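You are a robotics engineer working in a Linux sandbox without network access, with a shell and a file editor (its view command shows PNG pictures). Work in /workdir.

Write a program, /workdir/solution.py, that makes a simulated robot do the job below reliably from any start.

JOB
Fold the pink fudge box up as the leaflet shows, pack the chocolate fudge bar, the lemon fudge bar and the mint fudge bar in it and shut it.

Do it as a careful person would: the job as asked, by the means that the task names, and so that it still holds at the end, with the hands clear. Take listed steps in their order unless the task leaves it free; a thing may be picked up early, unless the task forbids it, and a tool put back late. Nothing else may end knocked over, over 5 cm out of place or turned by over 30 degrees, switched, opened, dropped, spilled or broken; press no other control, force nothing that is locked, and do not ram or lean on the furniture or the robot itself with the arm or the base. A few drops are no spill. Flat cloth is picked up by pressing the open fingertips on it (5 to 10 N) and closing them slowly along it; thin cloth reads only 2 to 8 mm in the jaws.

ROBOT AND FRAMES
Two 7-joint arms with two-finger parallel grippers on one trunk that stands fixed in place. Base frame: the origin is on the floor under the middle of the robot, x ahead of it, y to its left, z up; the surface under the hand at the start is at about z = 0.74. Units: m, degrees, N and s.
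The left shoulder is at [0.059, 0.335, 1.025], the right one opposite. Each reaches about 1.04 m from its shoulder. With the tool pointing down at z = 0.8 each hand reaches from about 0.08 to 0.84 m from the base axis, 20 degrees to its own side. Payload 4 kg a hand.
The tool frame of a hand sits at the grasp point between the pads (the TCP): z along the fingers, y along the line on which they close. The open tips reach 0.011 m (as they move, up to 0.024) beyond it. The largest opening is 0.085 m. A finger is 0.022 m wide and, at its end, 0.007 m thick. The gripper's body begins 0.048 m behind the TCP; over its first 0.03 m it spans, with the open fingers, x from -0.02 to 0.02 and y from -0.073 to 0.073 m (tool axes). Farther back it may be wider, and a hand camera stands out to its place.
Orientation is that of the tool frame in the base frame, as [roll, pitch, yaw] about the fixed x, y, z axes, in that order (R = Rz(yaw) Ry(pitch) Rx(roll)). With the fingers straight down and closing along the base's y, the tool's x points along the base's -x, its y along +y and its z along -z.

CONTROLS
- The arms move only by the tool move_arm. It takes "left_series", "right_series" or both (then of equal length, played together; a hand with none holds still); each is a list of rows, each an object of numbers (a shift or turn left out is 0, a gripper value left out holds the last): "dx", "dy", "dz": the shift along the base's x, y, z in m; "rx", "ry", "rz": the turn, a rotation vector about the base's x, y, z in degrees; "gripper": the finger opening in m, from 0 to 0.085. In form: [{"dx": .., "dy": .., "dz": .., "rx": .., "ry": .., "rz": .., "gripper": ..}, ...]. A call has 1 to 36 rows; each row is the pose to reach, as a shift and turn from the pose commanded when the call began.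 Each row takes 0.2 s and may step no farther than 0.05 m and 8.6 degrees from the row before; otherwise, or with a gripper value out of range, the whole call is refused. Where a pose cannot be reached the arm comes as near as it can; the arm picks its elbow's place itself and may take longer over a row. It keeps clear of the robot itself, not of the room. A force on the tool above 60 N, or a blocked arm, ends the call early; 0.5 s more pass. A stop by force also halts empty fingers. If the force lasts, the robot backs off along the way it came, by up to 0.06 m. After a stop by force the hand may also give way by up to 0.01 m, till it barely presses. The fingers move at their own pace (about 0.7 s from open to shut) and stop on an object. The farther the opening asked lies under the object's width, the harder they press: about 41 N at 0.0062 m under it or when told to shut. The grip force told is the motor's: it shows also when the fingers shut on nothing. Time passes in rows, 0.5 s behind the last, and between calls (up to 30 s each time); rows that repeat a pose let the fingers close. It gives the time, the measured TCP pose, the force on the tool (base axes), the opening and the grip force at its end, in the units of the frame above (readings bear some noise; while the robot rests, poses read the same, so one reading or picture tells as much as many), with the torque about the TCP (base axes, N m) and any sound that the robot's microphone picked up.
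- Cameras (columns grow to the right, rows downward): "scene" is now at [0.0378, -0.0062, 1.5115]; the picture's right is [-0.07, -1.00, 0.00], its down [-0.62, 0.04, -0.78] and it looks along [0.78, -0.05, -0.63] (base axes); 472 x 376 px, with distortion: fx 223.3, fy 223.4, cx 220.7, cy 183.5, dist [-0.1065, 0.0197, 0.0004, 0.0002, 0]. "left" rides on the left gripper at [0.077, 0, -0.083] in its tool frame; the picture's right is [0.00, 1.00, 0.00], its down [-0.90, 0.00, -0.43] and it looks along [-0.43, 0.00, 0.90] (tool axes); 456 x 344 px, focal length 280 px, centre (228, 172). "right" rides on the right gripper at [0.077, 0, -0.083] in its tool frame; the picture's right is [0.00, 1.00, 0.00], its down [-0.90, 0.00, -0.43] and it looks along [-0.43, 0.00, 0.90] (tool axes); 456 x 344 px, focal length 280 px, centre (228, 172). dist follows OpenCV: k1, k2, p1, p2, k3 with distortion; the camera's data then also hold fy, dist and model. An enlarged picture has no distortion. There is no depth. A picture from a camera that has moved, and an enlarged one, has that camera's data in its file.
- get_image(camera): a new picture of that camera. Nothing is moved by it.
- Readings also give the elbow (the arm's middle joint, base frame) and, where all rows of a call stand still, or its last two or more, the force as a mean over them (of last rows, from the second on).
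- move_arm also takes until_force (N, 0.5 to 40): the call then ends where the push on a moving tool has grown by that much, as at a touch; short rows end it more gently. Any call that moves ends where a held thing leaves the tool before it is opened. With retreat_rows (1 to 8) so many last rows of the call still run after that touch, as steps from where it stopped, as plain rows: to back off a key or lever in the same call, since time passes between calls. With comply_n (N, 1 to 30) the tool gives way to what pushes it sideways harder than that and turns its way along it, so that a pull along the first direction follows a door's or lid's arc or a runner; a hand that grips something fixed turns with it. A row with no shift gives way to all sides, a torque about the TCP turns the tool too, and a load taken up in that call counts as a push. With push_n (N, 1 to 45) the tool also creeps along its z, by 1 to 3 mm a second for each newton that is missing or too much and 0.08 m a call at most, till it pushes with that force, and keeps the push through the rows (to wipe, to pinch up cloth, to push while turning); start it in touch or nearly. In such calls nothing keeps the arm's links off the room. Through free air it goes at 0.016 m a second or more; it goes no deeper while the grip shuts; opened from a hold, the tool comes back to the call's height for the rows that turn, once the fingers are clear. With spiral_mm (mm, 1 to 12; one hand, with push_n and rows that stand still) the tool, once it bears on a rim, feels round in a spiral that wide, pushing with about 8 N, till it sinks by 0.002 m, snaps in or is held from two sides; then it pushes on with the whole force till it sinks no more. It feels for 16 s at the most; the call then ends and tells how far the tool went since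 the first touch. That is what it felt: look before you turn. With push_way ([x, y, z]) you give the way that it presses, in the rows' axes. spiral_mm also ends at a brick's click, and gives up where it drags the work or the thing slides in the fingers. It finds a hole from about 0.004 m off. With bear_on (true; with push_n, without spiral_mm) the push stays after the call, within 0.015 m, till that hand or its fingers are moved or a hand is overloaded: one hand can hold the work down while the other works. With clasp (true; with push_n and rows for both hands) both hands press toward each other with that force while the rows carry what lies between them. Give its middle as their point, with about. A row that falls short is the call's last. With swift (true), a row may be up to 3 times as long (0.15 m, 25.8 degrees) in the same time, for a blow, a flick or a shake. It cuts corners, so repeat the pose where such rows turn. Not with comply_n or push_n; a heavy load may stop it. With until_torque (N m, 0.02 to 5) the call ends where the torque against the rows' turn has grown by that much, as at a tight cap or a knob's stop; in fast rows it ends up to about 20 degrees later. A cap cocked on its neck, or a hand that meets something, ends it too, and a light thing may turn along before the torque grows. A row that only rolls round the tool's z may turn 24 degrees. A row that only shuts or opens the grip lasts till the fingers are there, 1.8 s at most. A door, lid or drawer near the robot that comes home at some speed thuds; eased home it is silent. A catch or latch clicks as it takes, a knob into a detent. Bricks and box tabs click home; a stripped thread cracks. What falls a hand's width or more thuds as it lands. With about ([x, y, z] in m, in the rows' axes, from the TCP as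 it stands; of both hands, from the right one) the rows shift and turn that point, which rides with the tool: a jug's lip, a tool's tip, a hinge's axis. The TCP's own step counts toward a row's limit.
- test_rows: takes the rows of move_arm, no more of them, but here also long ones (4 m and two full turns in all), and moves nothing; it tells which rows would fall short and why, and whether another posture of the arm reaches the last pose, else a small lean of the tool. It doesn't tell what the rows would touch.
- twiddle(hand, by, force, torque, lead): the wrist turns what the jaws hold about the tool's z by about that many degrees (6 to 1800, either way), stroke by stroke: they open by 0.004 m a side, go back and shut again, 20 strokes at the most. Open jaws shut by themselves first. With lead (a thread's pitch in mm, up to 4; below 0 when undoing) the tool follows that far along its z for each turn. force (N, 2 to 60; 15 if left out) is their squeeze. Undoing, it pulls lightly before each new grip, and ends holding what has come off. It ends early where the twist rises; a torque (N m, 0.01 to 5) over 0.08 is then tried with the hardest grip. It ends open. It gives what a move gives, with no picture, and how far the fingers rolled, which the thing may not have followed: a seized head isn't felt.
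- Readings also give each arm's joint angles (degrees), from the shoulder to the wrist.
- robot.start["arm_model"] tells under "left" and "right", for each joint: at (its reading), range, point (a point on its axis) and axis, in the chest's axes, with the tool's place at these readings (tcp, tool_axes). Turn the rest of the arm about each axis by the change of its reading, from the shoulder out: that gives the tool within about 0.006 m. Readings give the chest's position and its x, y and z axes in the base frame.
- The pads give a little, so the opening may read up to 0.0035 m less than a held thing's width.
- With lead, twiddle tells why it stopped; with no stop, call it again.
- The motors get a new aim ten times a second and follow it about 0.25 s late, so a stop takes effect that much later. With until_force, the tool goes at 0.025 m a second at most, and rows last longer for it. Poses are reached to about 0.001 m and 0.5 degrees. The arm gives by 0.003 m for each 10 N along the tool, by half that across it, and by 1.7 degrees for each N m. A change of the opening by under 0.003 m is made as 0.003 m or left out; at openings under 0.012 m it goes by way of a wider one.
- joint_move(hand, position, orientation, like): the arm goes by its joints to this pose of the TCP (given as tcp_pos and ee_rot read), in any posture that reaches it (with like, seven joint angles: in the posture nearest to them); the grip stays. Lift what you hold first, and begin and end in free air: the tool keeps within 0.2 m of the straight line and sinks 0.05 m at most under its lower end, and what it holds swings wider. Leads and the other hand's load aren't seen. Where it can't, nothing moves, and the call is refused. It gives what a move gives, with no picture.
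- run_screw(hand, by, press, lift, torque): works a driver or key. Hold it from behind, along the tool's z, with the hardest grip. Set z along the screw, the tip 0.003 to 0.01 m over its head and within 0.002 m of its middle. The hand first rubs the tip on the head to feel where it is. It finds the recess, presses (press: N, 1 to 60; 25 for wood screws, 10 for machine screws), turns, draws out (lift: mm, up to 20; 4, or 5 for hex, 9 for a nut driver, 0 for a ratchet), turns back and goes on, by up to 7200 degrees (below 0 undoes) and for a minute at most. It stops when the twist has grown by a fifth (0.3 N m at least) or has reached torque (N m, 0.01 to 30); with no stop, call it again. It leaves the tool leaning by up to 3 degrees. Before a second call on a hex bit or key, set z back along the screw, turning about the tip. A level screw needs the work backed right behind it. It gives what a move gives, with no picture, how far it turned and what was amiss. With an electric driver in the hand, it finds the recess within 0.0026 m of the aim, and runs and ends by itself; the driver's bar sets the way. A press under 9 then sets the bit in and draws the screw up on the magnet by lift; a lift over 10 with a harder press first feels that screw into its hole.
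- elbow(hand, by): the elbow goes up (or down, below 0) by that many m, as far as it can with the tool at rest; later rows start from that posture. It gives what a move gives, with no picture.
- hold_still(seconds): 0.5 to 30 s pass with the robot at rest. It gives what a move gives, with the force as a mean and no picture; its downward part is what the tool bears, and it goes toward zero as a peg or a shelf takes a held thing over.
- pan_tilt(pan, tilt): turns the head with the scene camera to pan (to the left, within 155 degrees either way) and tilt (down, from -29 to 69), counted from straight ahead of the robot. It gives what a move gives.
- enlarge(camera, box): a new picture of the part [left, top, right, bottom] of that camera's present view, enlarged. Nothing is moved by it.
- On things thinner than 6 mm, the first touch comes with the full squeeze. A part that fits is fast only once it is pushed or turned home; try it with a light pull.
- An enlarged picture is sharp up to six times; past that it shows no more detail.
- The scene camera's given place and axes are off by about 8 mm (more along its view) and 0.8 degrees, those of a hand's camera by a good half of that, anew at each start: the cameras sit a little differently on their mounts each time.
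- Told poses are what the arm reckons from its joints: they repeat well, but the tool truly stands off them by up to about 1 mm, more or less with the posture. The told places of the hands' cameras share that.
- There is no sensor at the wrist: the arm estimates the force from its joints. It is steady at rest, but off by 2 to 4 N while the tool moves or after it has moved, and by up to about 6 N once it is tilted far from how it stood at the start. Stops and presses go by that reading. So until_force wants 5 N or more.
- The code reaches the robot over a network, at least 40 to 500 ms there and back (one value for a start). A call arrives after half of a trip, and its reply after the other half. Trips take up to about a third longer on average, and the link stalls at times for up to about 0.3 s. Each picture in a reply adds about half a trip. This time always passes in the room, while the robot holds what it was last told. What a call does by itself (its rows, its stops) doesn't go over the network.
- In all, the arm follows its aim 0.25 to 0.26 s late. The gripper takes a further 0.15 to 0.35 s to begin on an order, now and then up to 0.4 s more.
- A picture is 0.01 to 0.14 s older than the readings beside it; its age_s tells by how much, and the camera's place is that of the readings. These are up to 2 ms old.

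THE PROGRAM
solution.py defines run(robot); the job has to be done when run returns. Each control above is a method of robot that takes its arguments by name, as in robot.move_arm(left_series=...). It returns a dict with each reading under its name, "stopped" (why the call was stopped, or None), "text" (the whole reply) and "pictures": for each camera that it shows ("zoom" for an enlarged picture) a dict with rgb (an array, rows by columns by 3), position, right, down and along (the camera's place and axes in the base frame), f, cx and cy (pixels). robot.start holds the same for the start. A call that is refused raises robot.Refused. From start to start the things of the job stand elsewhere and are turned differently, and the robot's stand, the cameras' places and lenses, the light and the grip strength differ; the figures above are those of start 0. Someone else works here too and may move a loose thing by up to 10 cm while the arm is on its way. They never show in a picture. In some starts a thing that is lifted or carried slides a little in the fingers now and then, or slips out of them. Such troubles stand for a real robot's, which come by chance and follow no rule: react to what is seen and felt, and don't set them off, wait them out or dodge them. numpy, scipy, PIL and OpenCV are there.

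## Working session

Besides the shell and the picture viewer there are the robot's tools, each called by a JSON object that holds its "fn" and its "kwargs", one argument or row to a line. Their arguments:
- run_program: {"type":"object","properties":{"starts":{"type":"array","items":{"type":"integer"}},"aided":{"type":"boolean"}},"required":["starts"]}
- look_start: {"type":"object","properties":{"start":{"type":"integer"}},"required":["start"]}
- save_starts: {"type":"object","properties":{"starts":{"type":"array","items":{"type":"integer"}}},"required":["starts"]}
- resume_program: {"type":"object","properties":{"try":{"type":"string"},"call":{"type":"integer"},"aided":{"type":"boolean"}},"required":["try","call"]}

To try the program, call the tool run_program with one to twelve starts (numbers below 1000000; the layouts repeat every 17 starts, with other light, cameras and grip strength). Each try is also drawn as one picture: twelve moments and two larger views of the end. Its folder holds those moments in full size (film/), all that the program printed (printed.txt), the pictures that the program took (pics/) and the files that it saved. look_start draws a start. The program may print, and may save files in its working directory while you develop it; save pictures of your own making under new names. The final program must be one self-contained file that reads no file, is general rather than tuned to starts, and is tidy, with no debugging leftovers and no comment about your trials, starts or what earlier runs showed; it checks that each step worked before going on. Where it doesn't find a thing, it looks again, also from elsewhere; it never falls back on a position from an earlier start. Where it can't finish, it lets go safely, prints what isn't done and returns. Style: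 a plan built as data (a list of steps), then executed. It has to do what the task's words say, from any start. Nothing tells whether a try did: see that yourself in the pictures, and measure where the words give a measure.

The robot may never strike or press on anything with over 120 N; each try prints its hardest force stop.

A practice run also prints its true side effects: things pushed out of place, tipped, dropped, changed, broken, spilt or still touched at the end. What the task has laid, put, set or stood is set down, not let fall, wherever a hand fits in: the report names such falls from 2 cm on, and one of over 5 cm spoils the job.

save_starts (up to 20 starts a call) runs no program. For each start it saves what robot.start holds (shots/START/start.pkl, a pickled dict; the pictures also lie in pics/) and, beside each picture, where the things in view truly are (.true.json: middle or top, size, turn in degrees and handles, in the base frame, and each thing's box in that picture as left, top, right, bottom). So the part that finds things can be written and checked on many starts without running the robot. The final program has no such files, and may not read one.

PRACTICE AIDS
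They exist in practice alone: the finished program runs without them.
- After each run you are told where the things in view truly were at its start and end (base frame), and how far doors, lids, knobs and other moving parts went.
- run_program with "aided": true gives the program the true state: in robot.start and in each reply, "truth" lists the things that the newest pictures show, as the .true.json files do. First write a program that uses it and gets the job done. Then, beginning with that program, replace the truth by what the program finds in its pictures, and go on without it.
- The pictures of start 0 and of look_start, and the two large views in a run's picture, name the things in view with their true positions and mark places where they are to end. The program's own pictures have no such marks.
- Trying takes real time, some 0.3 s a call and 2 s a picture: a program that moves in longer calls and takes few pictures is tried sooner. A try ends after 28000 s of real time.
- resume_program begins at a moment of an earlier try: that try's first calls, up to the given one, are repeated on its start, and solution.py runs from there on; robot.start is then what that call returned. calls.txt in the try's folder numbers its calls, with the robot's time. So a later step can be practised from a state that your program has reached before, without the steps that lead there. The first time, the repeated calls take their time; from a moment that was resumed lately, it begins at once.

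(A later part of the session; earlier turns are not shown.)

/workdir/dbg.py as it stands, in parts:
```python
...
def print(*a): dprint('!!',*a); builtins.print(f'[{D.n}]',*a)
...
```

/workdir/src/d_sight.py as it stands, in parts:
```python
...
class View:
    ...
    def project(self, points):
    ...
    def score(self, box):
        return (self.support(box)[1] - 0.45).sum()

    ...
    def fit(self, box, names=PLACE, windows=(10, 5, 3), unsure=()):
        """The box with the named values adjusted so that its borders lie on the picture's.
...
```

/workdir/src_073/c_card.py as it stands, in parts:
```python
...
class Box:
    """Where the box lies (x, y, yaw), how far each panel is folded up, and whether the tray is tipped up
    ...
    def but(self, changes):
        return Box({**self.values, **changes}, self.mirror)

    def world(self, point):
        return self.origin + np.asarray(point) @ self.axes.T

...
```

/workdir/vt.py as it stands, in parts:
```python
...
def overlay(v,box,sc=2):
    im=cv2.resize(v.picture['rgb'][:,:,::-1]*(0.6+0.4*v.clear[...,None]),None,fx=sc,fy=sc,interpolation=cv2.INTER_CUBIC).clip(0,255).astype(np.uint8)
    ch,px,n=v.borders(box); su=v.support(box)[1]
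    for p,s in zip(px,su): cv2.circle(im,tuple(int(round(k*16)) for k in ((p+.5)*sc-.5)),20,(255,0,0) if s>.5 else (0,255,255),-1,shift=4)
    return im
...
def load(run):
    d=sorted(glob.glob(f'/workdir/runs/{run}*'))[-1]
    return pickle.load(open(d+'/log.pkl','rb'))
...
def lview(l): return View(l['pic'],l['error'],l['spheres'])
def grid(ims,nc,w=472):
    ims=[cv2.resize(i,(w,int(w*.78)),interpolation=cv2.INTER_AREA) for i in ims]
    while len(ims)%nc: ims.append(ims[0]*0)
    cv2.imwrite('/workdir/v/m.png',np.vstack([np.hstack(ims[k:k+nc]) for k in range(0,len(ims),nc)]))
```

View /workdir/runs/074_start201/film.png

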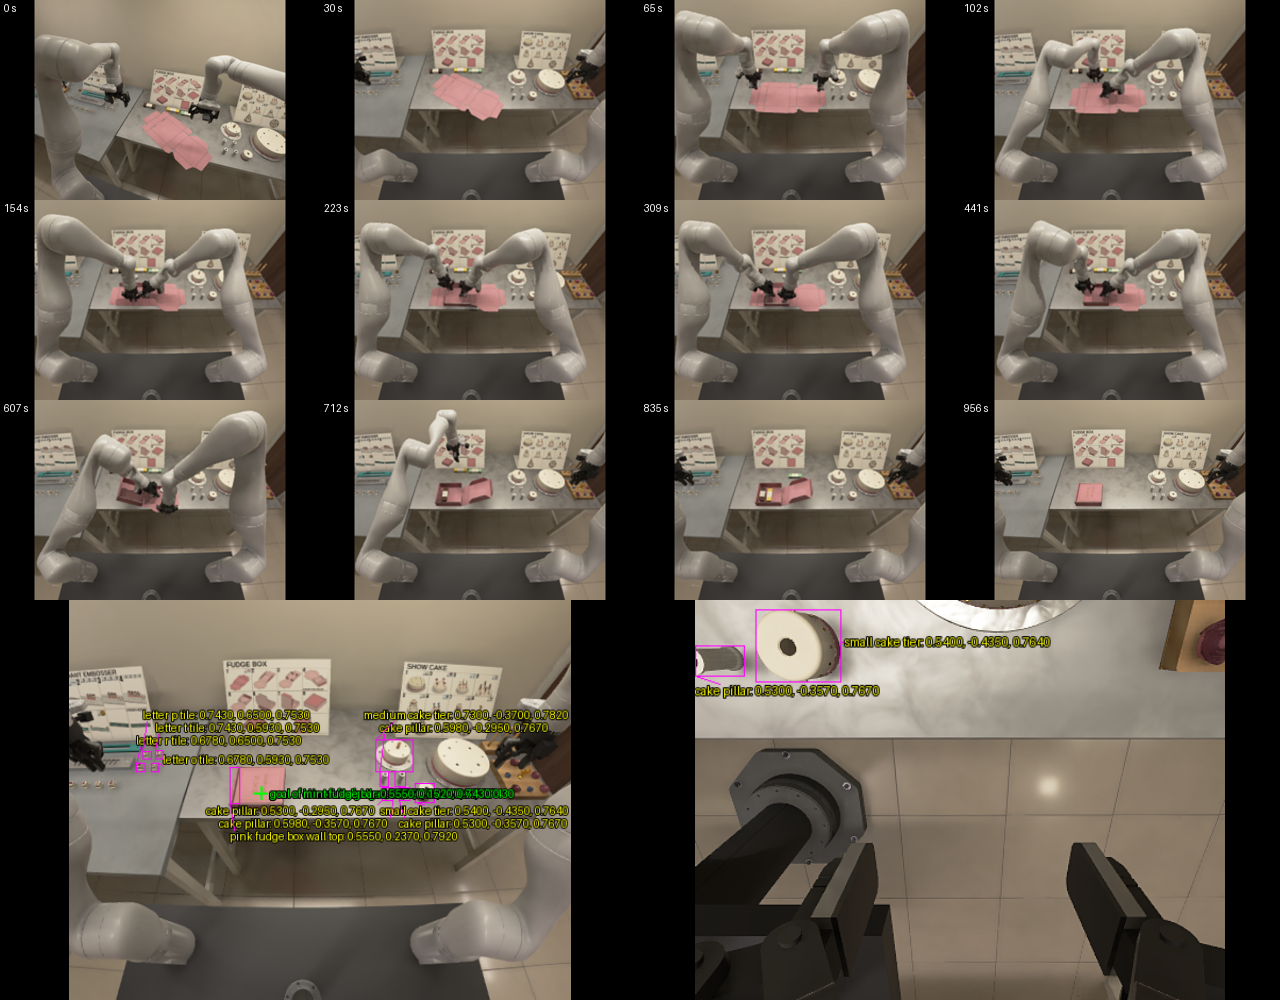

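View /workdir/runs/074_start206/film.png

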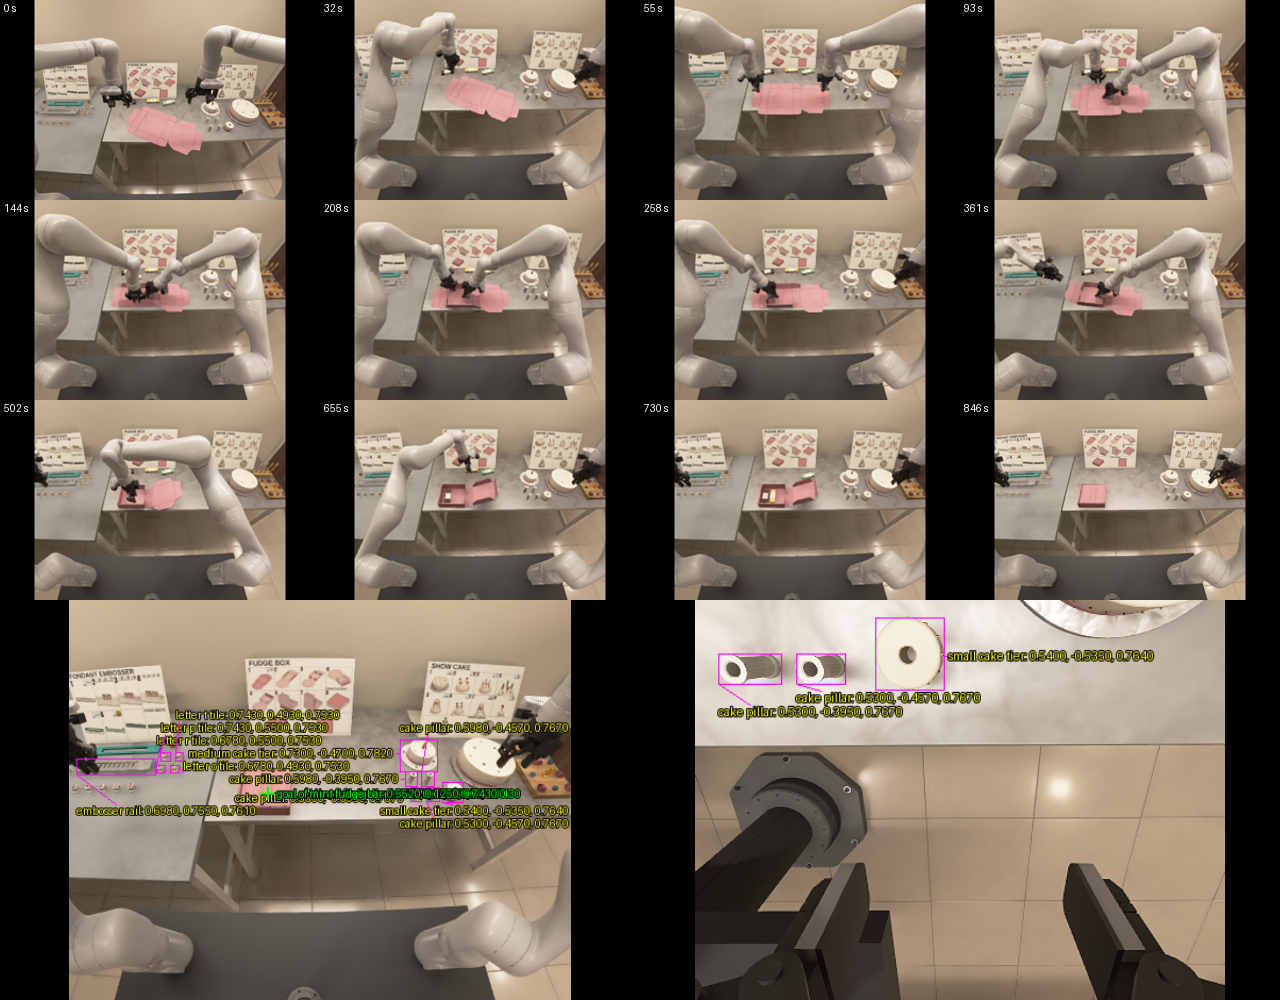

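```bash
cd /workdir && cp -r src src_074 && cp solution.py final_074.py && ls runs/074_start201 runs/074_start201/film && ls runs/074_start201/pics | wc -l && head -5 runs/074_start201/calls.txt | cut -c1-300
```

```text
runs/074_start201:
calls.txt
film
film.png
pics
printed.txt
solution.py

runs/074_start201/film:
00_0s.png
01_30s.png
02_65s.png
03_102s.png
04_154s.png
05_223s.png
06_309s.png
07_441s.png
08_607s.png
09_712s.png
10_835s.png
11_956s.png
172
1 5.7 s move_arm
2 11.4 s move_arm
3 12.8 s pan_tilt
4 13.1 s get_image
5 13.7 s enlarge
```

```bash
cd /workdir && ls runs/074_start200/pics | tail -24 && tail -45 runs/074_start200/calls.txt | tr '\n' ';'
```

```text
360_zoom.json
360_zoom.png
370_zoom.json
370_zoom.png
371_zoom.json
371_zoom.png
375_zoom.json
375_zoom.png
380_zoom.json
380_zoom.png
389_zoom.json
389_zoom.png
390_zoom.json
390_zoom.png
391_zoom.json
391_zoom.png
392_zoom.json
392_zoom.png
393_zoom.json
393_zoom.png
398_zoom.json
398_zoom.png
422_zoom.json
422_zoom.png
324 831.7 s enlarge;325 835.4 s move_arm;326 837.5 s move_arm;327 839.7 s move_arm;328 843.7 s move_arm;329 844.1 s enlarge;330 846.0 s move_arm;331 849.9 s move_arm;332 851.5 s move_arm;333 853.5 s move_arm;334 855.0 s move_arm;335 856.6 s move_arm;336 861.1 s move_arm;337 861.5 s enlarge;338 862.4 s enlarge;339 863.6 s enlarge;340 865.0 s enlarge;341 866.4 s enlarge;342 873.6 s move_arm;343 875.1 s move_arm;344 879.7 s move_arm;345 881.1 s move_arm;346 881.5 s enlarge;347 883.5 s move_arm;348 885.1 s move_arm;349 887.0 s move_arm;350 895.0 s move_arm;351 897.1 s move_arm;352 899.5 s move_arm;353 900.7 s move_arm;354 906.8 s move_arm;355 909.4 s move_arm;356 914.0 s move_arm;357 915.6 s move_arm;358 917.3 s move_arm;359 920.3 s move_arm;360 931.4 s hold_still;361 933.1 s move_arm;362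 934.3 s move_arm;363 935.7 s move_arm;364 939.6 s move_arm;365 941.5 s move_arm;366 945.9 s move_arm;367 951.8 s hold_still;368 952.3 s enlarge;
```

```bash
cd /workdir && cat > endm.py <<'EOF'
import sys,glob,cv2,numpy as np
tiles=[]
for d in sorted(glob.glob(f'runs/{sys.argv[1]}_*')):
    z=sorted(glob.glob(d+'/pics/*_zoom.png'),key=lambda f:int(f.split('/')[-1].split('_')[0]))
    row=[]
    for f in (z[-3],z[-1]):
        im=cv2.resize(cv2.imread(f),(283,226),interpolation=cv2.INTER_AREA)
        cv2.putText(im,d.split('start')[1],(4,18),0,0.6,(0,255,255),2); row.append(im)
    tiles.append(np.hstack(row))
while len(tiles)%3: tiles.append(np.zeros_like(tiles[0]))
cv2.imwrite('v/end.png',np.vstack([np.hstack(tiles[i:i+3]) for i in range(0,len(tiles),3)]))
EOF
python3 endm.py 074
```

```text
(no output)
```

View /workdir/v/end.png

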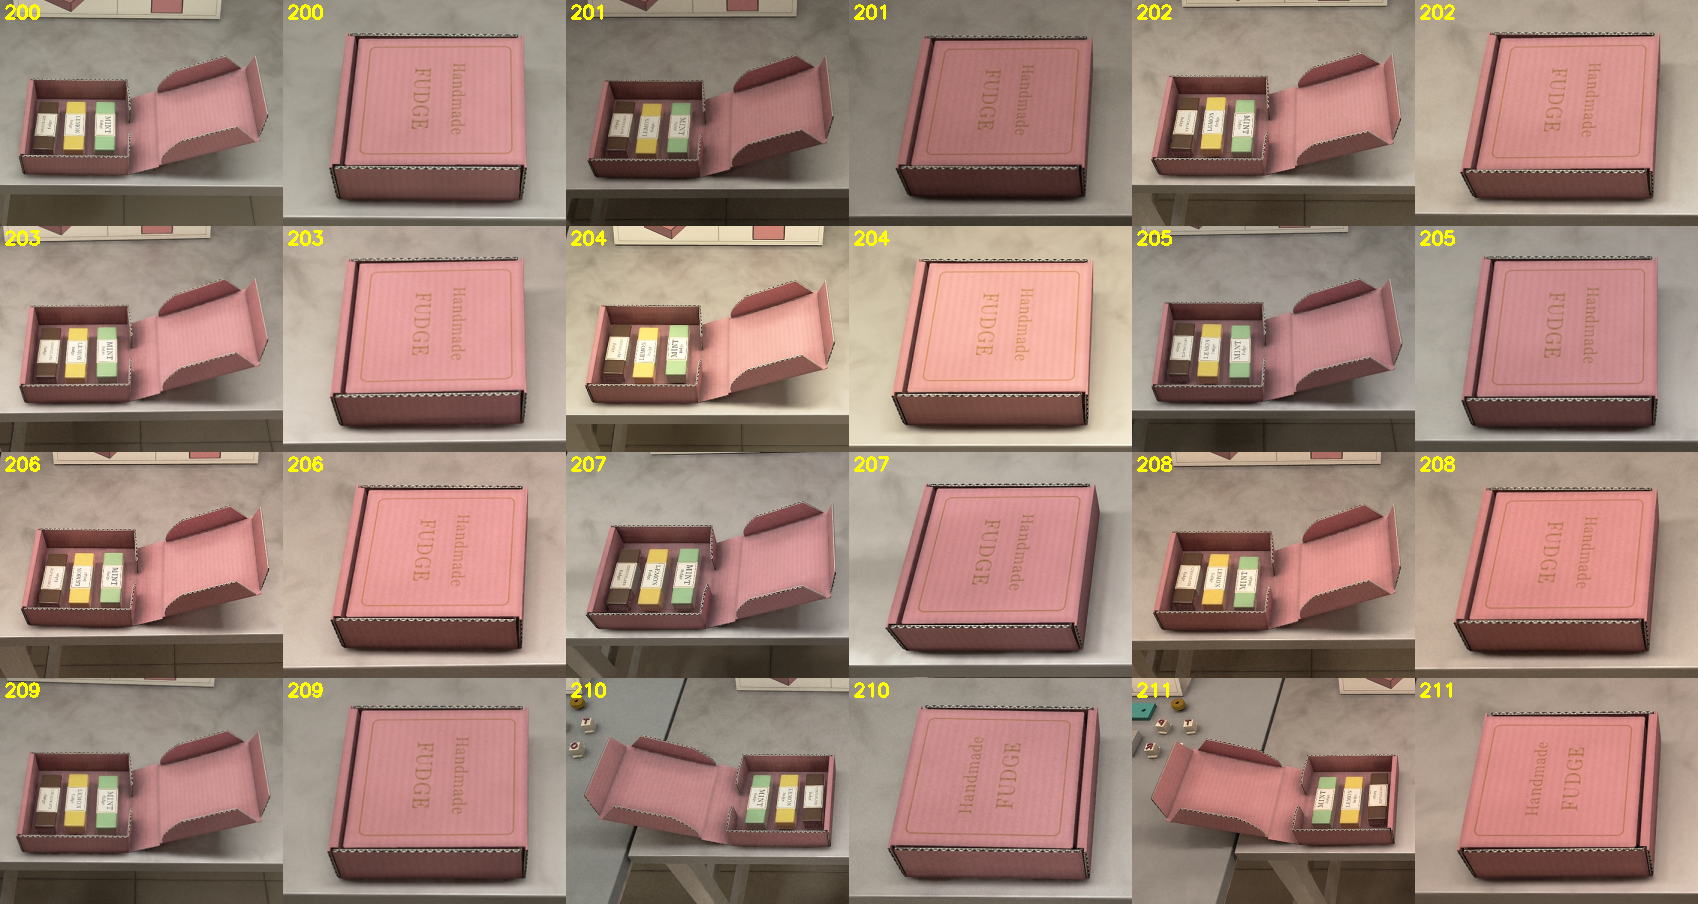

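```bash
cd /workdir && cat > seq.py <<'EOF'
import sys,glob,cv2,numpy as np
d=glob.glob(f'runs/{sys.argv[1]}')[0]; a,b=int(sys.argv[2]),int(sys.argv[3])
z=[f for f in sorted(glob.glob(d+'/pics/*.png'),key=lambda f:int(f.split('/')[-1].split('_')[0])) if a<=int(f.split('/')[-1].split('_')[0])<=b]
t=[]
for f in z:
    im=cv2.resize(cv2.imread(f),(378,301),interpolation=cv2.INTER_AREA); cv2.putText(im,f.split('/')[-1],(4,18),0,0.6,(0,255,255),2); t.append(im)
while len(t)%4: t.append(np.zeros_like(t[0]))
cv2.imwrite(sys.argv[4],np.vstack([np.hstack(t[i:i+4]) for i in range(0,len(t),4)]))
EOF
ls runs/074_start201/pics | grep png | tr '\n' ' '; echo; ls runs/074_start206/pics | grep png | tr '\n' ' '
```

```text
000_left.png 000_right.png 000_scene.png 006_scene.png 007_zoom.png 010_left.png 012_left.png 015_left.png 017_zoom.png 018_zoom.png 020_zoom.png 027_zoom.png 032_zoom.png 038_zoom.png 043_zoom.png 046_zoom.png 052_zoom.png 061_zoom.png 065_zoom.png 082_zoom.png 098_zoom.png 107_zoom.png 110_zoom.png 120_zoom.png 130_zoom.png 138_zoom.png 142_zoom.png 152_zoom.png 160_zoom.png 163_zoom.png 172_zoom.png 182_zoom.png 189_zoom.png 199_zoom.png 202_zoom.png 205_zoom.png 238_zoom.png 244_zoom.png 245_zoom.png 250_zoom.png 254_zoom.png 262_zoom.png 271_zoom.png 274_zoom.png 277_zoom.png 290_zoom.png 304_zoom.png 317_zoom.png 322_zoom.png 323_zoom.png 324_zoom.png 329_zoom.png 334_zoom.png 341_zoom.png 342_zoom.png 343_zoom.png 344_zoom.png 345_zoom.png 346_zoom.png 351_zoom.png 360_zoom.png 361_zoom.png 365_zoom.png 371_zoom.png 378_zoom.png 379_zoom.png 380_zoom.png 381_zoom.png 382_zoom.png 383_zoom.png 387_zoom.png 392_zoom.png 393_zoom.png 405_zoom.png 406_zoom.png 410_zoom.png 415_zoom.png 416_zoom.png 424_zoom.png 432_zoom.png 433_zoom.png 434_zoom.png 435_zoom.png 436_zoom.png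 442_zoom.png 465_zoom.png 
000_left.png 000_right.png 000_scene.png 006_scene.png 007_zoom.png 009_right.png 012_right.png 014_right.png 017_zoom.png 018_zoom.png 019_zoom.png 026_zoom.png 031_zoom.png 037_zoom.png 042_zoom.png 045_zoom.png 050_zoom.png 059_zoom.png 063_zoom.png 080_zoom.png 097_zoom.png 106_zoom.png 109_zoom.png 119_zoom.png 129_zoom.png 137_zoom.png 141_zoom.png 151_zoom.png 160_zoom.png 168_zoom.png 177_zoom.png 181_zoom.png 191_zoom.png 194_zoom.png 197_zoom.png 230_zoom.png 235_zoom.png 236_zoom.png 242_zoom.png 246_zoom.png 249_zoom.png 253_zoom.png 256_zoom.png 260_zoom.png 268_zoom.png 277_zoom.png 280_zoom.png 283_zoom.png 296_zoom.png 310_zoom.png 323_zoom.png 328_zoom.png 329_zoom.png 330_zoom.png 335_zoom.png 340_zoom.png 347_zoom.png 348_zoom.png 349_zoom.png 350_zoom.png 351_zoom.png 352_zoom.png 357_zoom.png 366_zoom.png 367_zoom.png 371_zoom.png 377_zoom.png 385_zoom.png 386_zoom.png 387_zoom.png 388_zoom.png 389_zoom.png 390_zoom.png 394_zoom.png 401_zoom.png 402_zoom.png 403_zoom.png 404_zoom.png 405_zoom.png 406_zoom.png 410_zoom.png 415_zoom.png 423_zoom.png 424_zoom.png 425_zoom.png 426_zoom.png 428_zoom.png 433_zoom.png 456_zoom.png 
```

```bash
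cd /workdir && python3 seq.py 074_start201 130 199 v/a.png; python3 seq.py 074_start206 394 426 v/b.png; python3 seq.py 074_start206 160 197 v/c.png
```

```text
(no output)
```

View /workdir/v/a.png

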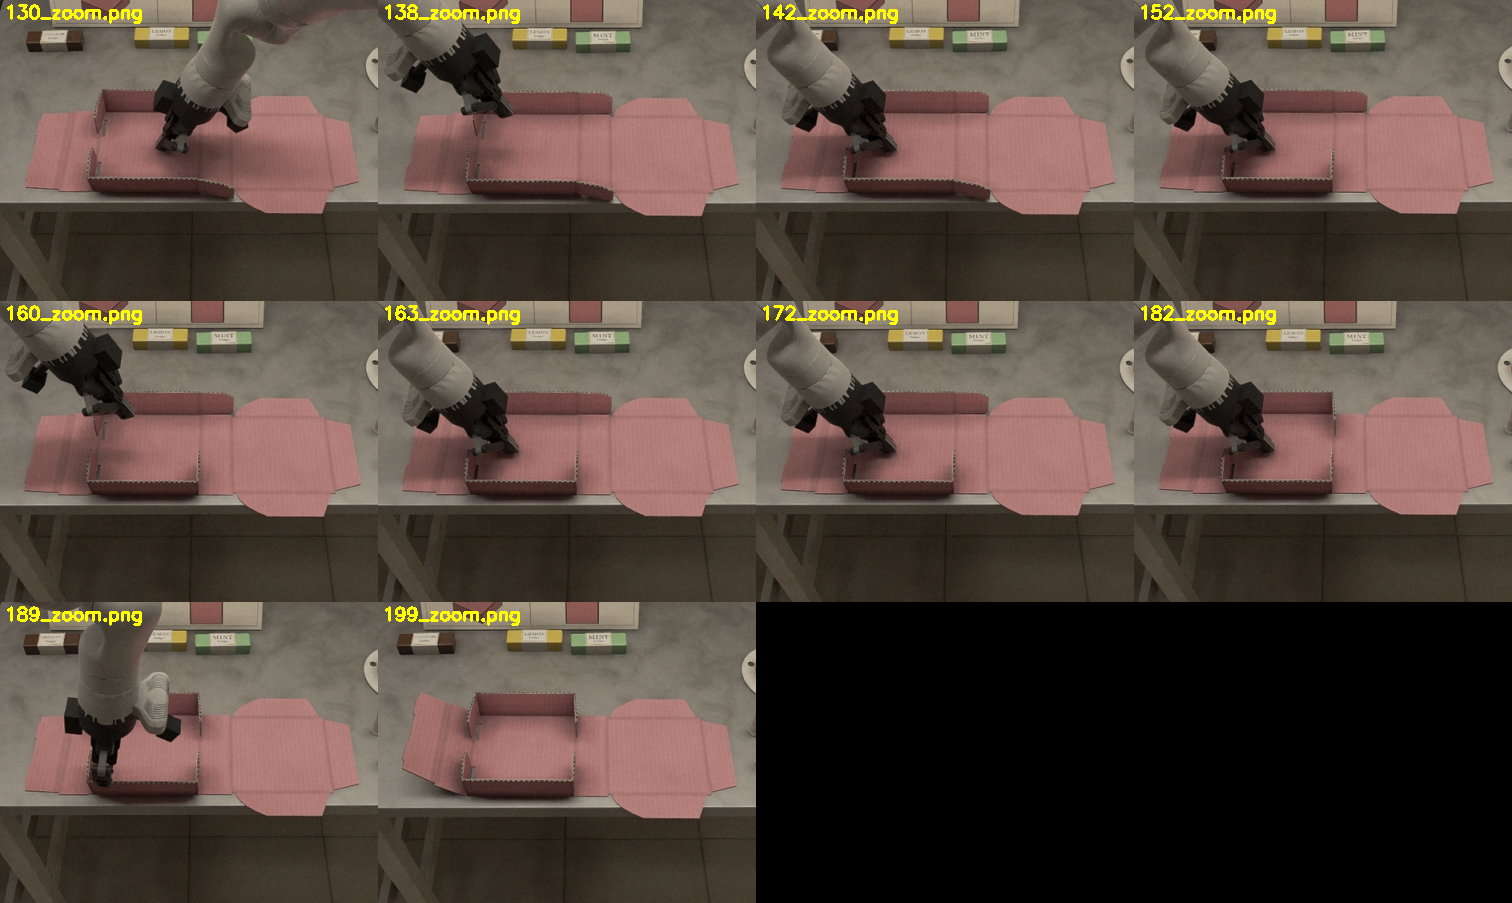

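View /workdir/v/b.png

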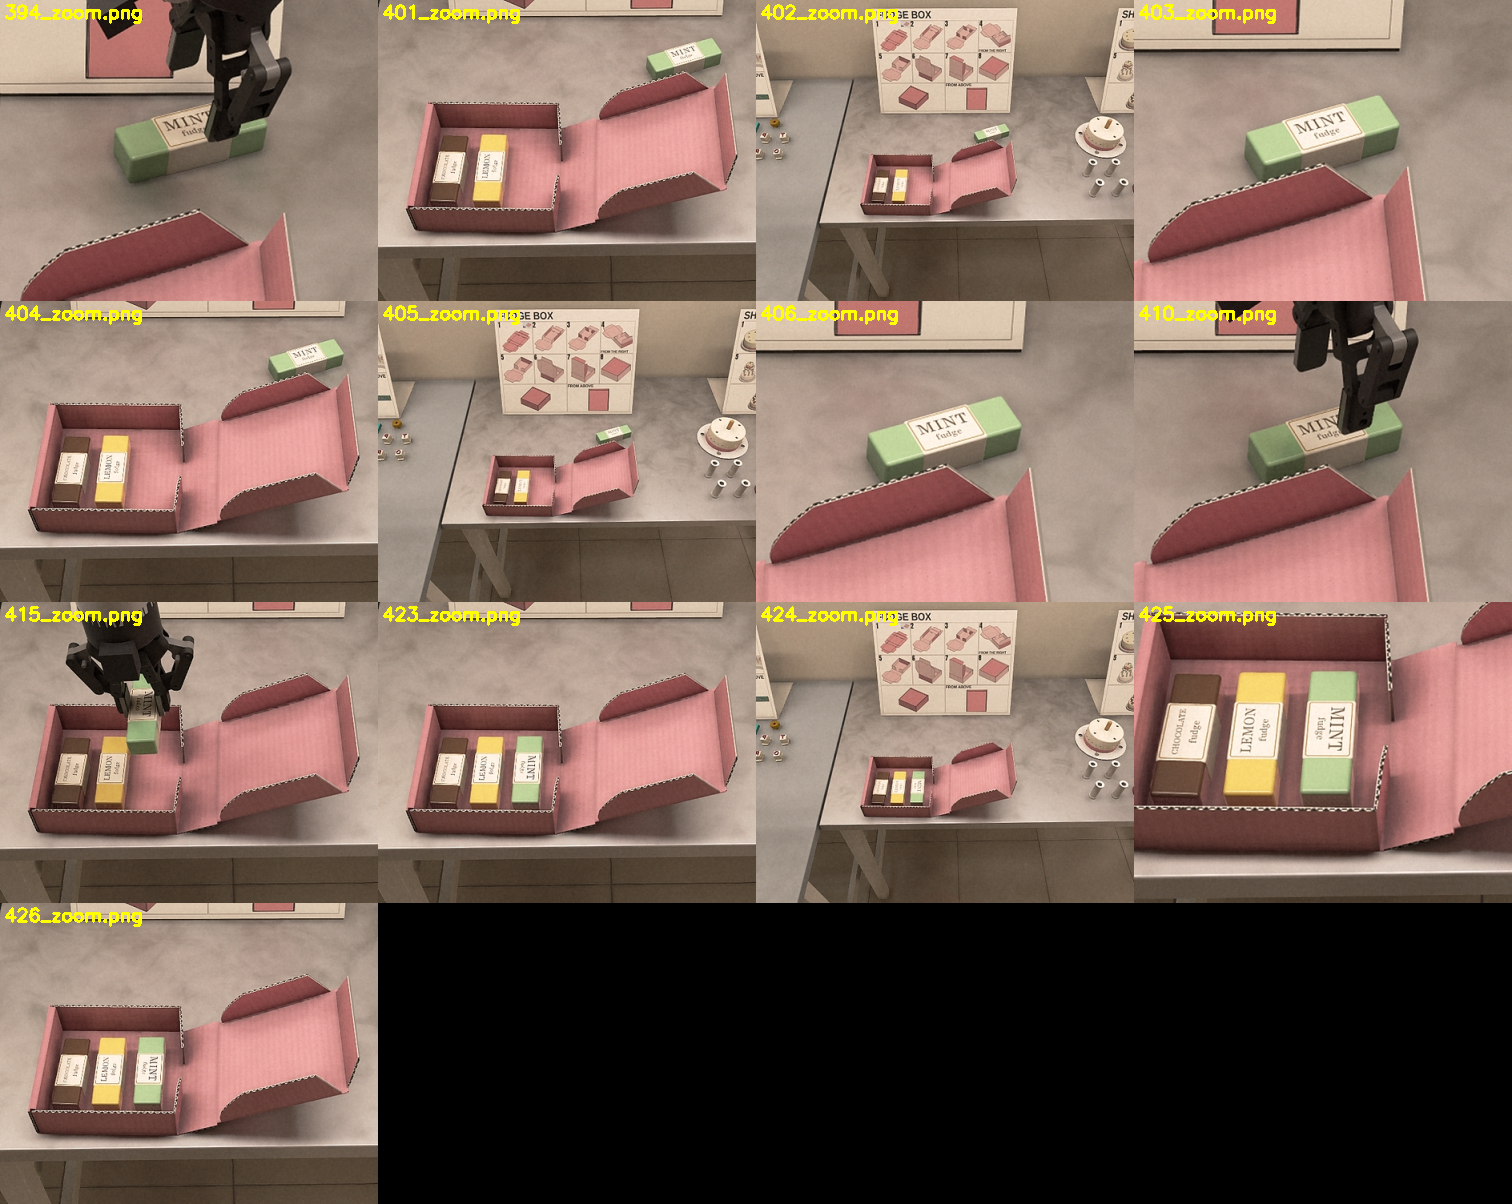

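View /workdir/v/c.png

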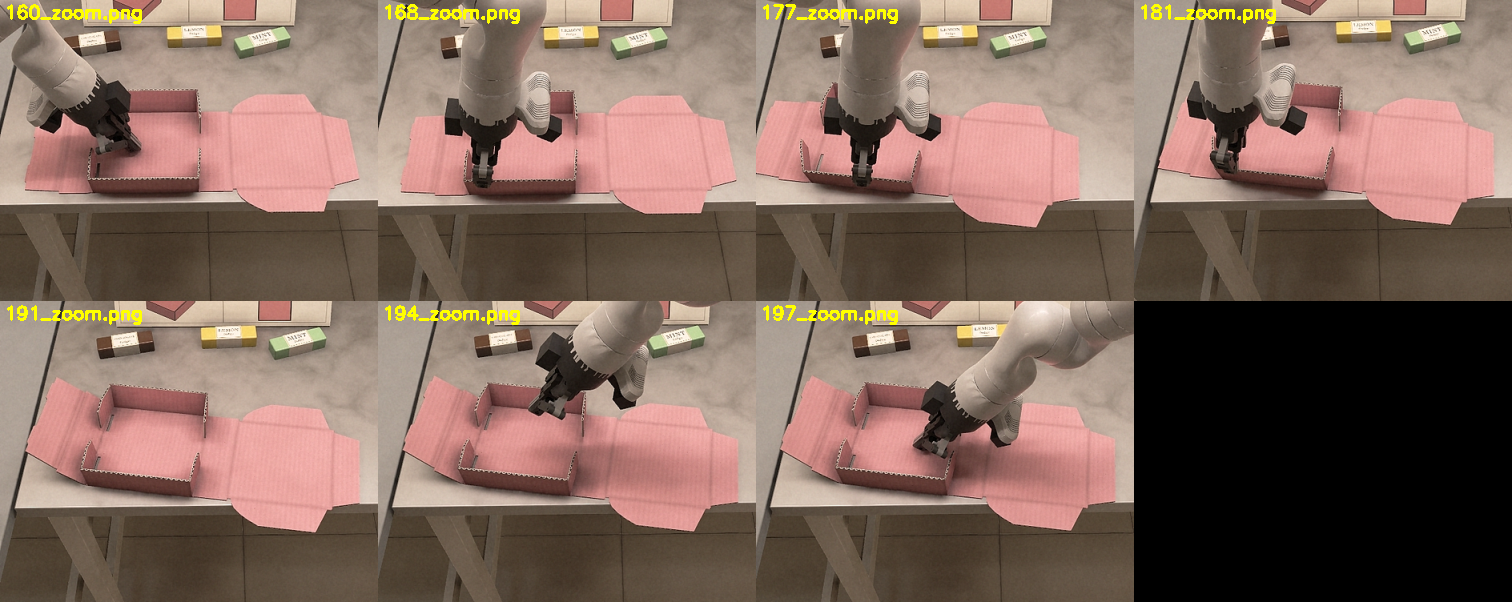

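```bash
cd /workdir && cat dbg.py; echo ------; cat marg.py; echo -----; head -40 vt.py; cat runs/074_start201/pics/152_zoom.json; ls -d runs/06[3-9]* runs/07* | tr '\n' ' '
```

```text
# ---------------- development wrapper
import pickle, time, traceback, builtins
np.set_printoptions(precision=1,suppress=True,linewidth=200,legacy="1.25")
class D: n=0; T={}; log=[]; states={}; f=None; job=None; step=''; fresh={}
def dprint(*a):
    D.f.write(' '.join(map(str,a))+'\n'); D.f.flush()
def tangles(job):
    out={}
    near='right' if job.box is None or job.box.mirror==1 else 'left'
    for n,t in D.T.items():
        if 'now' in t and n.startswith('pink fudge box '):
            k=n[15:].replace('lid wing','wing').replace('lid flap','flap').replace(near,'near').replace('left','far').replace('right','far')
            out[k]=t['now']
    return out
def ab(n): return n if n in('lid','flap') else ''.join(w[0] for w in n.split())+('' if n not in('far wing',) else 'g')
def tbox(job):
    t=D.T.get('pink fudge box')
    if not t: return None
    ta=tangles(job); c=vec(*t['centre'])-job.box['tipped']*job.box.axes[:,1]*BACK_Y*(1-cos(ta.get('back wall',25)))
    return Box({'x':c[0],'y':c[1],'yaw':job.box['yaw']+wrap(t['yaw']-job.box['yaw']),'tipped':job.box['tipped'],**ta},job.box.mirror)
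def status(job):
    b=job.box and tbox(job)
    if not b: return ''
    s=f"err {job.box.local(b.origin)[:2]*1000} {b['yaw']-job.box['yaw']:.1f} "+' '.join(f'{ab(k)}={v:.0f}' for k,v in tangles(job).items() if abs(v)>1.5)
    for f in FLAVOURS:
        t=D.T.get(f+' fudge bar')
        if t and np.abs(b.local(vec(*t['centre']))[:2]).max()<.1: s+=f" {f[:2]}{(b.local(vec(*t['centre']))*1000).round()}/{wrap(t['yaw']-b['yaw'],180):.0f}/{t['tilt']}"
    return s
_call=Hands.call
def call(self,control,**a):
    r=_call(self,control,**a); D.n+=1
    for t in r.get('truth',[]): D.T[t['name']]=t; D.fresh[t['name']]=D.n
    if control in('move_arm','hold_still') and D.job and D.job.box:
        hs=[h for h in SIDE if h+'_series' in a] or D.last; D.last=hs; b=D.job.box
        s=' '.join(f"{h[0]} {(b.local(self.tip(h))*1000).round()} g{self.pose(h).grip*1000:.0f}/{r[h+'_grip_force']:.0f} F{(vec(*r[h+'_force'])@b.axes).round()}" for h in hs)
        ex=' | '.join(l for l in r['text'].split('\n') if not l.startswith(('time_s','left_','right_','chest','head','left joints','right joints','stops so far')))
        dprint(f'   [{D.n}]',s,status(D.job),ex[:200])
    if control in('move_arm','joint_move'):
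        D.j.write(f'{D.n} '+' '.join(f"{h[0]} {np.round(r[h+'_joint angles']).astype(int)} {np.round(r[h+'_tcp_pos'],2).tolist()}" for h in SIDE if h+'_series' in a or a.get('hand')==h)+'\n'); D.j.flush()
    return r
D.last=[]
Hands.call=call
_view=View.__init__
def vinit(self,picture,error,blockers=()):
    _view(self,picture,error,blockers)
    if D.f: D.log.append(dict(n=D.n,step=D.step,pic=picture,error=error,spheres=blockers,T=dict(D.T),fresh=dict(D.fresh),box=D.job.box and (D.job.box.values,D.job.box.mirror),edge=D.job.edge))
View.__init__=vinit
_look=Bench.look
def look(self,*folds,**k):
    try: v=_look(self,*folds,**k)
    except Trouble:
        dprint(f'  L[{D.n}] FAILED',status(self))
        if not(SOFT and tbox(self)): raise
        self.box=tbox(self); return None
    su=v.support(self.box)[1]; ta=tangles(self)
    dprint(f'  L[{D.n}]',f'sup {len(su)} {su.mean():.2f}',' '.join(f'{k} {self.box[k]:.0f}/{ta.get(k,-99):.0f}' for k in folds+(('front wall','back wall','lid') if k else ())),status(self))
    if SOFT and tbox(self):
        self.box=self.box.but({k:ta[k] for k in folds if k in ta})
        if self.edge and self.box.distance(tbox(self))>0.007: dprint('  L REPLACED'); self.box=self.box.but({k:tbox(self)[k] for k in PLACE})
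    return v
Bench.look=look
_find=Overhead.find_bar
def find(self,flavour,edge):
    q=_find(self,flavour,edge); t=D.T.get(flavour+' fudge bar')
    dprint(f'  B[{D.n}]',flavour,q and (q.at[:2]*1000).round(),q and t and f"err {((q.at-t['centre'])[:2]*1000).round()} {wrap(q.yaw-t['yaw'],180):.0f}")
    return q
Overhead.find_bar=find
_grasp=Job.choose_grasp
def grasp(self,*a):
    g=_grasp(self,*a); dprint('  G',g); return g
Job.choose_grasp=grasp
_best=Bench.best_place
def best(self,room):
    g=_best(self,room); dprint('  P',[round(self.box[k],3) for k in PLACE],'->',[round(g[k],3) for k in PLACE],'edge',self.edge); return g
Bench.best_place=best
def print(*a): dprint('!!',*a); builtins.print(f'[{D.n}]',*a)
def run(robot):
    D.f=open('dbg.txt','w'); D.j=open('joints.txt','w'); first=0; job=Job(robot); D.job=job
    if RESUME:
        import glob
        first=RESUME[1]; ss=[pickle.load(open(f,'rb')) for f in glob.glob(f'/workdir/runs/{RESUME[0]}*/states.pkl')]
        f=job.hands.call('get_image',camera='scene')['pictures']['scene']['f']
        s=min((s[first] for s in ss if first in s),key=lambda s:abs(s['overview']['f']-f))
        D.n,D.T=s['n']+1,s['T']; job.box=Box(*s['box']); job.errors,job.edge,job.holding=s['errors'],s['edge'],s['holding']
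        job.overview=View(s['overview'],job.errors['scene']); job.hands.bearing=s['bearing']; job.hands.aim={h:Pose(*p) for h,p in s['aim'].items()}
        job.__dict__.update(s.get('more',{}))
    try:
        for k,step in list(enumerate(PLAN))[first:LAST]:
            if k: D.states[k]=dict(n=D.n,T=dict(D.T),box=(job.box.values,job.box.mirror),errors=dict(job.errors),edge=job.edge,holding=job.holding,overview=job.overview.picture,bearing=set(job.hands.bearing),aim={h:tuple(p) for h,p in job.hands.aim.items()},more={k:v for k,v in job.__dict__.items() if k in('packed','locked')})
            D.step=step[0]; dprint(f'S{k} [{D.n}] t={job.hands.reading["time_s"]:.0f}',step[0])
            if not carry_out(job,*step): print('GAVE UP at',k,step[0]); break
        else: print('finished')
    except Exception:
        print(traceback.format_exc()[-700:])
    print(f't={job.hands.reading["time_s"]:.0f}',status(job))
    pickle.dump(D.states,open('states.pkl','wb')); pickle.dump(D.log,open('log.pkl','wb'))
------
import glob,re,numpy as np,sys
for d in sorted(glob.glob('runs/'+sys.argv[1]+'*')):
    txt=open(d+'/dbg.txt').read(); out=[d[5:]]
    su=[(float(m.group(3)),int(m.group(2)),m.group(1)) for m in re.finditer(r'L\[(\d+)\] sup (\d+) ([\d.]+)',txt)]
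    out.append(f'minsup {sorted(su)[:2]}'.replace("'",'').replace(' ',''))
    e=[np.hypot(float(m.group(1)),float(m.group(2))) for m in re.finditer(r'L\[\d+\].*? err \[ *([-\d.]+) +([-\d.]+) *\]',txt)][2:]
    out.append(f'Lerr {max(e):.1f}')
    b=[(np.hypot(float(m.group(3)),float(m.group(4))),m.group(1)) for m in re.finditer(r'B\[(\d+)\] (\w+) .* err \[ *([-\d.]+) +([-\d.]+) *\]',txt)]
    out.append('Berr '+' '.join(f'{x:.0f}@{n}' for x,n in sorted(b)[-2:])+f" none{len(re.findall(r'B\[\d+\] \w+ None',txt))}")
    F=[(np.linalg.norm(list(map(float,f.split()))),m.group(1)) for m in re.finditer(r'   \[(\d+)\](.*)',txt) for f in re.findall(r'F\[([^\]]*)\]',m.group(2))]
    out.append('Fmax %.0f@%s'%max(F))
    ls=[l for l in txt.split('S19 ')[-1].split('\n') if l.startswith('   [')]
    for i,l in enumerate(ls):
        m=re.search(r'flap=(\d+)',l)
        if m and int(m.group(1))>97:
            for q in ls[i:i+3:2]:
                g=lambda k:int(re.search(r' '+k+r'=(-?\d+)',q).group(1))
                bw,lid,fl=g('bw'),g('lid'),g('flap'); r=np.radians
                y=86.6+51*np.cos(r(bw))+163*np.cos(r(bw+lid))+42*np.cos(r(bw+lid+fl)); z=1.5+51*np.sin(r(bw))+163*np.sin(r(bw+lid))+42*np.sin(r(bw+lid+fl))
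                out.append(f"{fl}({y:.0f},{z:.0f})")
            break
    print(*out)
-----
import pickle,sys,time,glob
exec(''.join(open(f).read() for f in sorted(glob.glob('/workdir/src/[a-g]_*.py'))))
np.set_printoptions(precision=2,suppress=True,linewidth=200,legacy="1.25")
def overlay(v,box,sc=2):
    im=cv2.resize(v.picture['rgb'][:,:,::-1]*(0.6+0.4*v.clear[...,None]),None,fx=sc,fy=sc,interpolation=cv2.INTER_CUBIC).clip(0,255).astype(np.uint8)
    ch,px,n=v.borders(box); su=v.support(box)[1]
    for p,s in zip(px,su): cv2.circle(im,tuple(int(round(k*16)) for k in ((p+.5)*sc-.5)),20,(255,0,0) if s>.5 else (0,255,255),-1,shift=4)
    return im
def own(reading,h):
    R=Rotation.from_euler('xyz',reading[h+'_ee_rot'],degrees=True).as_matrix(); p=vec(*reading[h+'_tcp_pos'])
    return [(p+R@vec(0,y,z),r) for y,z,r in((0,.015,.018),(0,0,.02),(0,-.02,.024),(.04,-.035,.025),(-.04,-.035,.025))]
def mirror_of(yaw): return 1 if cos(yaw)<0 else -1
def survey(log):
    v=View(log[0]['pic'],np.zeros(6))
    b=v.search(Box(dict(x=.55,y=0,yaw=0),1),np.arange(0,360,5)); b=Box(b.values,mirror_of(b['yaw'])); b=v.fit(b)
    V={h:[View(l['pic'],np.zeros(6),own(l['reading'],h)) for l in log if l['cam']==h] for h in SIDE}
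    return b,V
def load(run):
    d=sorted(glob.glob(f'/workdir/runs/{run}*'))[-1]
    return pickle.load(open(d+'/log.pkl','rb'))
def tbox(l,base=None):
    m=l['box'][1]; near='right' if m==1 else 'left'; v=dict(l['box'][0]); t=l['T']['pink fudge box']
    for n,q in l['T'].items():
        if 'now' in q and n.startswith('pink fudge box '): v[n[15:].replace('lid wing','wing').replace('lid flap','flap').replace(near,'near').replace('left','far').replace('right','far')]=q['now']
    v.update(x=t['centre'][0],y=t['centre'][1],yaw=v['yaw']+wrap(t['yaw']-v['yaw'])); return Box(v,m)
def lview(l): return View(l['pic'],l['error'],l['spheres'])
def grid(ims,nc,w=472):
    ims=[cv2.resize(i,(w,int(w*.78)),interpolation=cv2.INTER_AREA) for i in ims]
    while len(ims)%nc: ims.append(ims[0]*0)
    cv2.imwrite('/workdir/v/m.png',np.vstack([np.hstack(ims[k:k+nc]) for k in range(0,len(ims),nc)]))
{"position": [0.0212, -0.0, 1.4868], "right": [0.0006, -1.0, 0.0], "down": [-0.8186, -0.0004, -0.5744], "along": [0.5744, 0.0004, -0.8186], "f": 684.2, "cx": 261.7, "cy": 192.5, "age_s": 0.031}runs/063_start19 runs/063_start20 runs/063_start24 runs/063_start29 runs/063_start30 runs/063_start31 runs/063_start32 runs/063_start33 runs/063_start38 runs/063_start40 runs/064_start33 runs/065_start33 runs/066_start41 runs/067_start41 runs/068_start42 runs/068_start43 runs/068_start44 runs/068_start45 runs/068_start46 runs/068_start47 runs/068_start48 runs/068_start49 runs/068_start50 runs/068_start51 runs/068_start52 runs/068_start58 runs/072_start43 runs/073_start100 runs/073_start134 runs/073_start139 runs/073_start147 runs/073_start43 runs/073_start49 runs/073_start53 runs/073_start54 runs/074_start200 runs/074_start201 runs/074_start202 runs/074_start203 runs/074_start204 runs/074_start205 runs/074_start206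 runs/074_start207 runs/074_start208 runs/074_start209 runs/074_start210 runs/074_start211 
```

```bash
cd /workdir && cat > e1.py <<'EOF'
exec(open('vt.py').read())
from multiprocessing import Pool
def one(d):
    log=pickle.load(open(d+'/log.pkl','rb')); out=[]
    for ear in ('near front ear','far front ear','near back ear','far back ear'):
        ls=[l for l in log if l['step']==f'turn the {ear} in']
        if not ls: continue
        l=ls[-1]; v=lview(l); box=Box(*l['box']); b=v.fit(box,unsure={ear})
        sc={a:v.score(b.but({ear:a}))-0.02*abs(a-90) for a in range(-6,112,3)}
        hi=max(s for a,s in sc.items() if a>=72); lo=max((s,a) for a,s in sc.items() if a<62)
        out.append(f'{ear[0]}{ear.split()[1][0]} {hi-lo[0]:5.1f}@{lo[1]:3d}')
    return d[5:]+' '+' | '.join(out)
with Pool(8) as p:
    for s in p.map(one,sorted(glob.glob('runs/063*')+glob.glob('runs/068*')+glob.glob('runs/073*'))): print(s)
EOF
nproc; time python3 e1.py
```

```text
2
063_start19 nf   4.1@  0 | ff  10.0@ 57 | nb   0.7@  3 | fb  11.0@ 60
063_start20 nf   4.0@  0 | ff   9.1@ 57 | nb   4.6@  3 | fb   9.7@ 57
063_start24 nf   3.5@  3 | ff   9.0@ 57 | nb   4.3@  3 | fb   9.2@ 60
063_start29 nf   4.0@  0 | ff   9.5@ 60 | nb   3.5@  3 | fb  10.8@ 60
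063_start30 nf   2.7@  3 | ff  10.9@ 51 | nb   0.6@  3 | fb  11.0@ 60
063_start31 nf   3.5@  0 | ff  10.2@ 57 | nb   0.1@  3 | fb  10.6@ 60
063_start32 nf   4.1@  0 | ff   9.4@ 57 | nb   1.9@  3 | fb   7.6@ 60
063_start33 nf   3.5@  0 | ff   9.3@ 57 | nb   1.1@  3 | fb  10.5@ 60
063_start38 nf   3.6@  0 | ff   9.7@ 60 | nb   4.0@  0 | fb   9.3@ 60
063_start40 nf   2.9@  0 | ff   6.7@ 60 | nb   3.9@  3 | fb   9.0@ 60
068_start42 nf   4.4@  0 | ff   8.4@ 54 | nb   3.8@  3 | fb  11.2@ 60
068_start43 nf   3.5@  0 | ff   9.0@ 60 | nb   0.7@  0 | fb   8.8@ 60
068_start44 nf   3.5@  3 | ff   8.0@ 39 | nb   4.2@  0 | fb   9.7@ 60
068_start45 nf   3.9@  0 | ff  10.0@ 51 | nb   0.8@  3 | fb   8.9@ 51
068_start46 nf   3.5@  0 | ff   9.9@ 60 | nb   3.8@  3 | fb   8.1@ 60
068_start47 nf   4.2@  0 | ff  10.3@ 51 | nb   1.0@  3 | fb  12.0@ 60
068_start48 nf   3.6@  0 | ff  10.1@ 57 | nb   2.2@  3 | fb  11.1@ 60
068_start49 
068_start50 nf   3.7@  3 | ff  11.6@ 54 | nb   0.6@  3 | fb  10.8@ 60
068_start51 nf   3.4@  0 | ff   9.5@ 60 | nb   1.5@  3 | fb  11.1@ 60
068_start52 nf   3.4@  0 | ff   9.0@ 57 | nb   0.7@  3 | fb   9.7@ 45
068_start58 nf   3.4@  3 | ff   8.5@ 60 | nb   4.9@ 60 | fb   8.5@ 60
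073_start100 nf   4.0@  0 | ff   9.2@ 48 | nb   3.4@  3 | fb   8.3@ 60
073_start134 nf   3.3@  0 | ff   9.6@ 60 | nb   3.8@  3 | fb   7.6@ 60
073_start139 nf   4.8@  0 | ff   8.8@ 60 | nb   4.4@  3 | fb  10.7@ 57
073_start147 nf   3.3@  0 | ff  10.0@ 57 | nb   0.3@  3 | fb   9.9@ 45
073_start43 nf   3.3@  0 | ff   9.1@ 60 | nb   3.2@  0 | fb   7.9@ 60
073_start49 nf   3.0@  0 | ff  10.3@ 60 | nb   4.2@  3 | fb   6.9@ 54
073_start53 nf   3.8@  0 | ff   9.4@ 57 | nb   0.5@  0 | fb  11.3@ 42
073_start54 nf   3.9@  0 | ff   8.7@ 57 | nb   4.4@  3 | fb  10.4@ 57
real	0m22.541s
user	0m40.092s
sys	0m1.913s
```

```bash
cd /workdir && cat > e2.py <<'EOF'
exec(open('vt.py').read())
ims=[]; ear='near back ear'
for r in ('063_start31','073_start147','073_start100'):
    log=load(r); l=[l for l in log if l['step']==f'turn the {ear} in'][-1]; v=lview(l); b=v.fit(Box(*l['box']),unsure={ear})
    c=v.project(b.world((0.07,0.11,0.02)))*5
    for a in (None,90,3):
        im=overlay(v,b.but({ear:a}),5) if a else cv2.resize(v.picture['rgb'][:,:,::-1],None,fx=5,fy=5,interpolation=cv2.INTER_CUBIC)
        ims.append(im[int(c[1])-195:int(c[1])+195,int(c[0])-250:int(c[0])+250])
    pk=cv2.resize((v.pink*200).clip(0,255).astype(np.uint8),None,fx=5,fy=5,interpolation=cv2.INTER_CUBIC)
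    ims.append(cv2.cvtColor(pk[int(c[1])-195:int(c[1])+195,int(c[0])-250:int(c[0])+250],cv2.COLOR_GRAY2BGR))
grid(ims,4,400)
EOF
python3 e2.py
```

```text
(no output)
```

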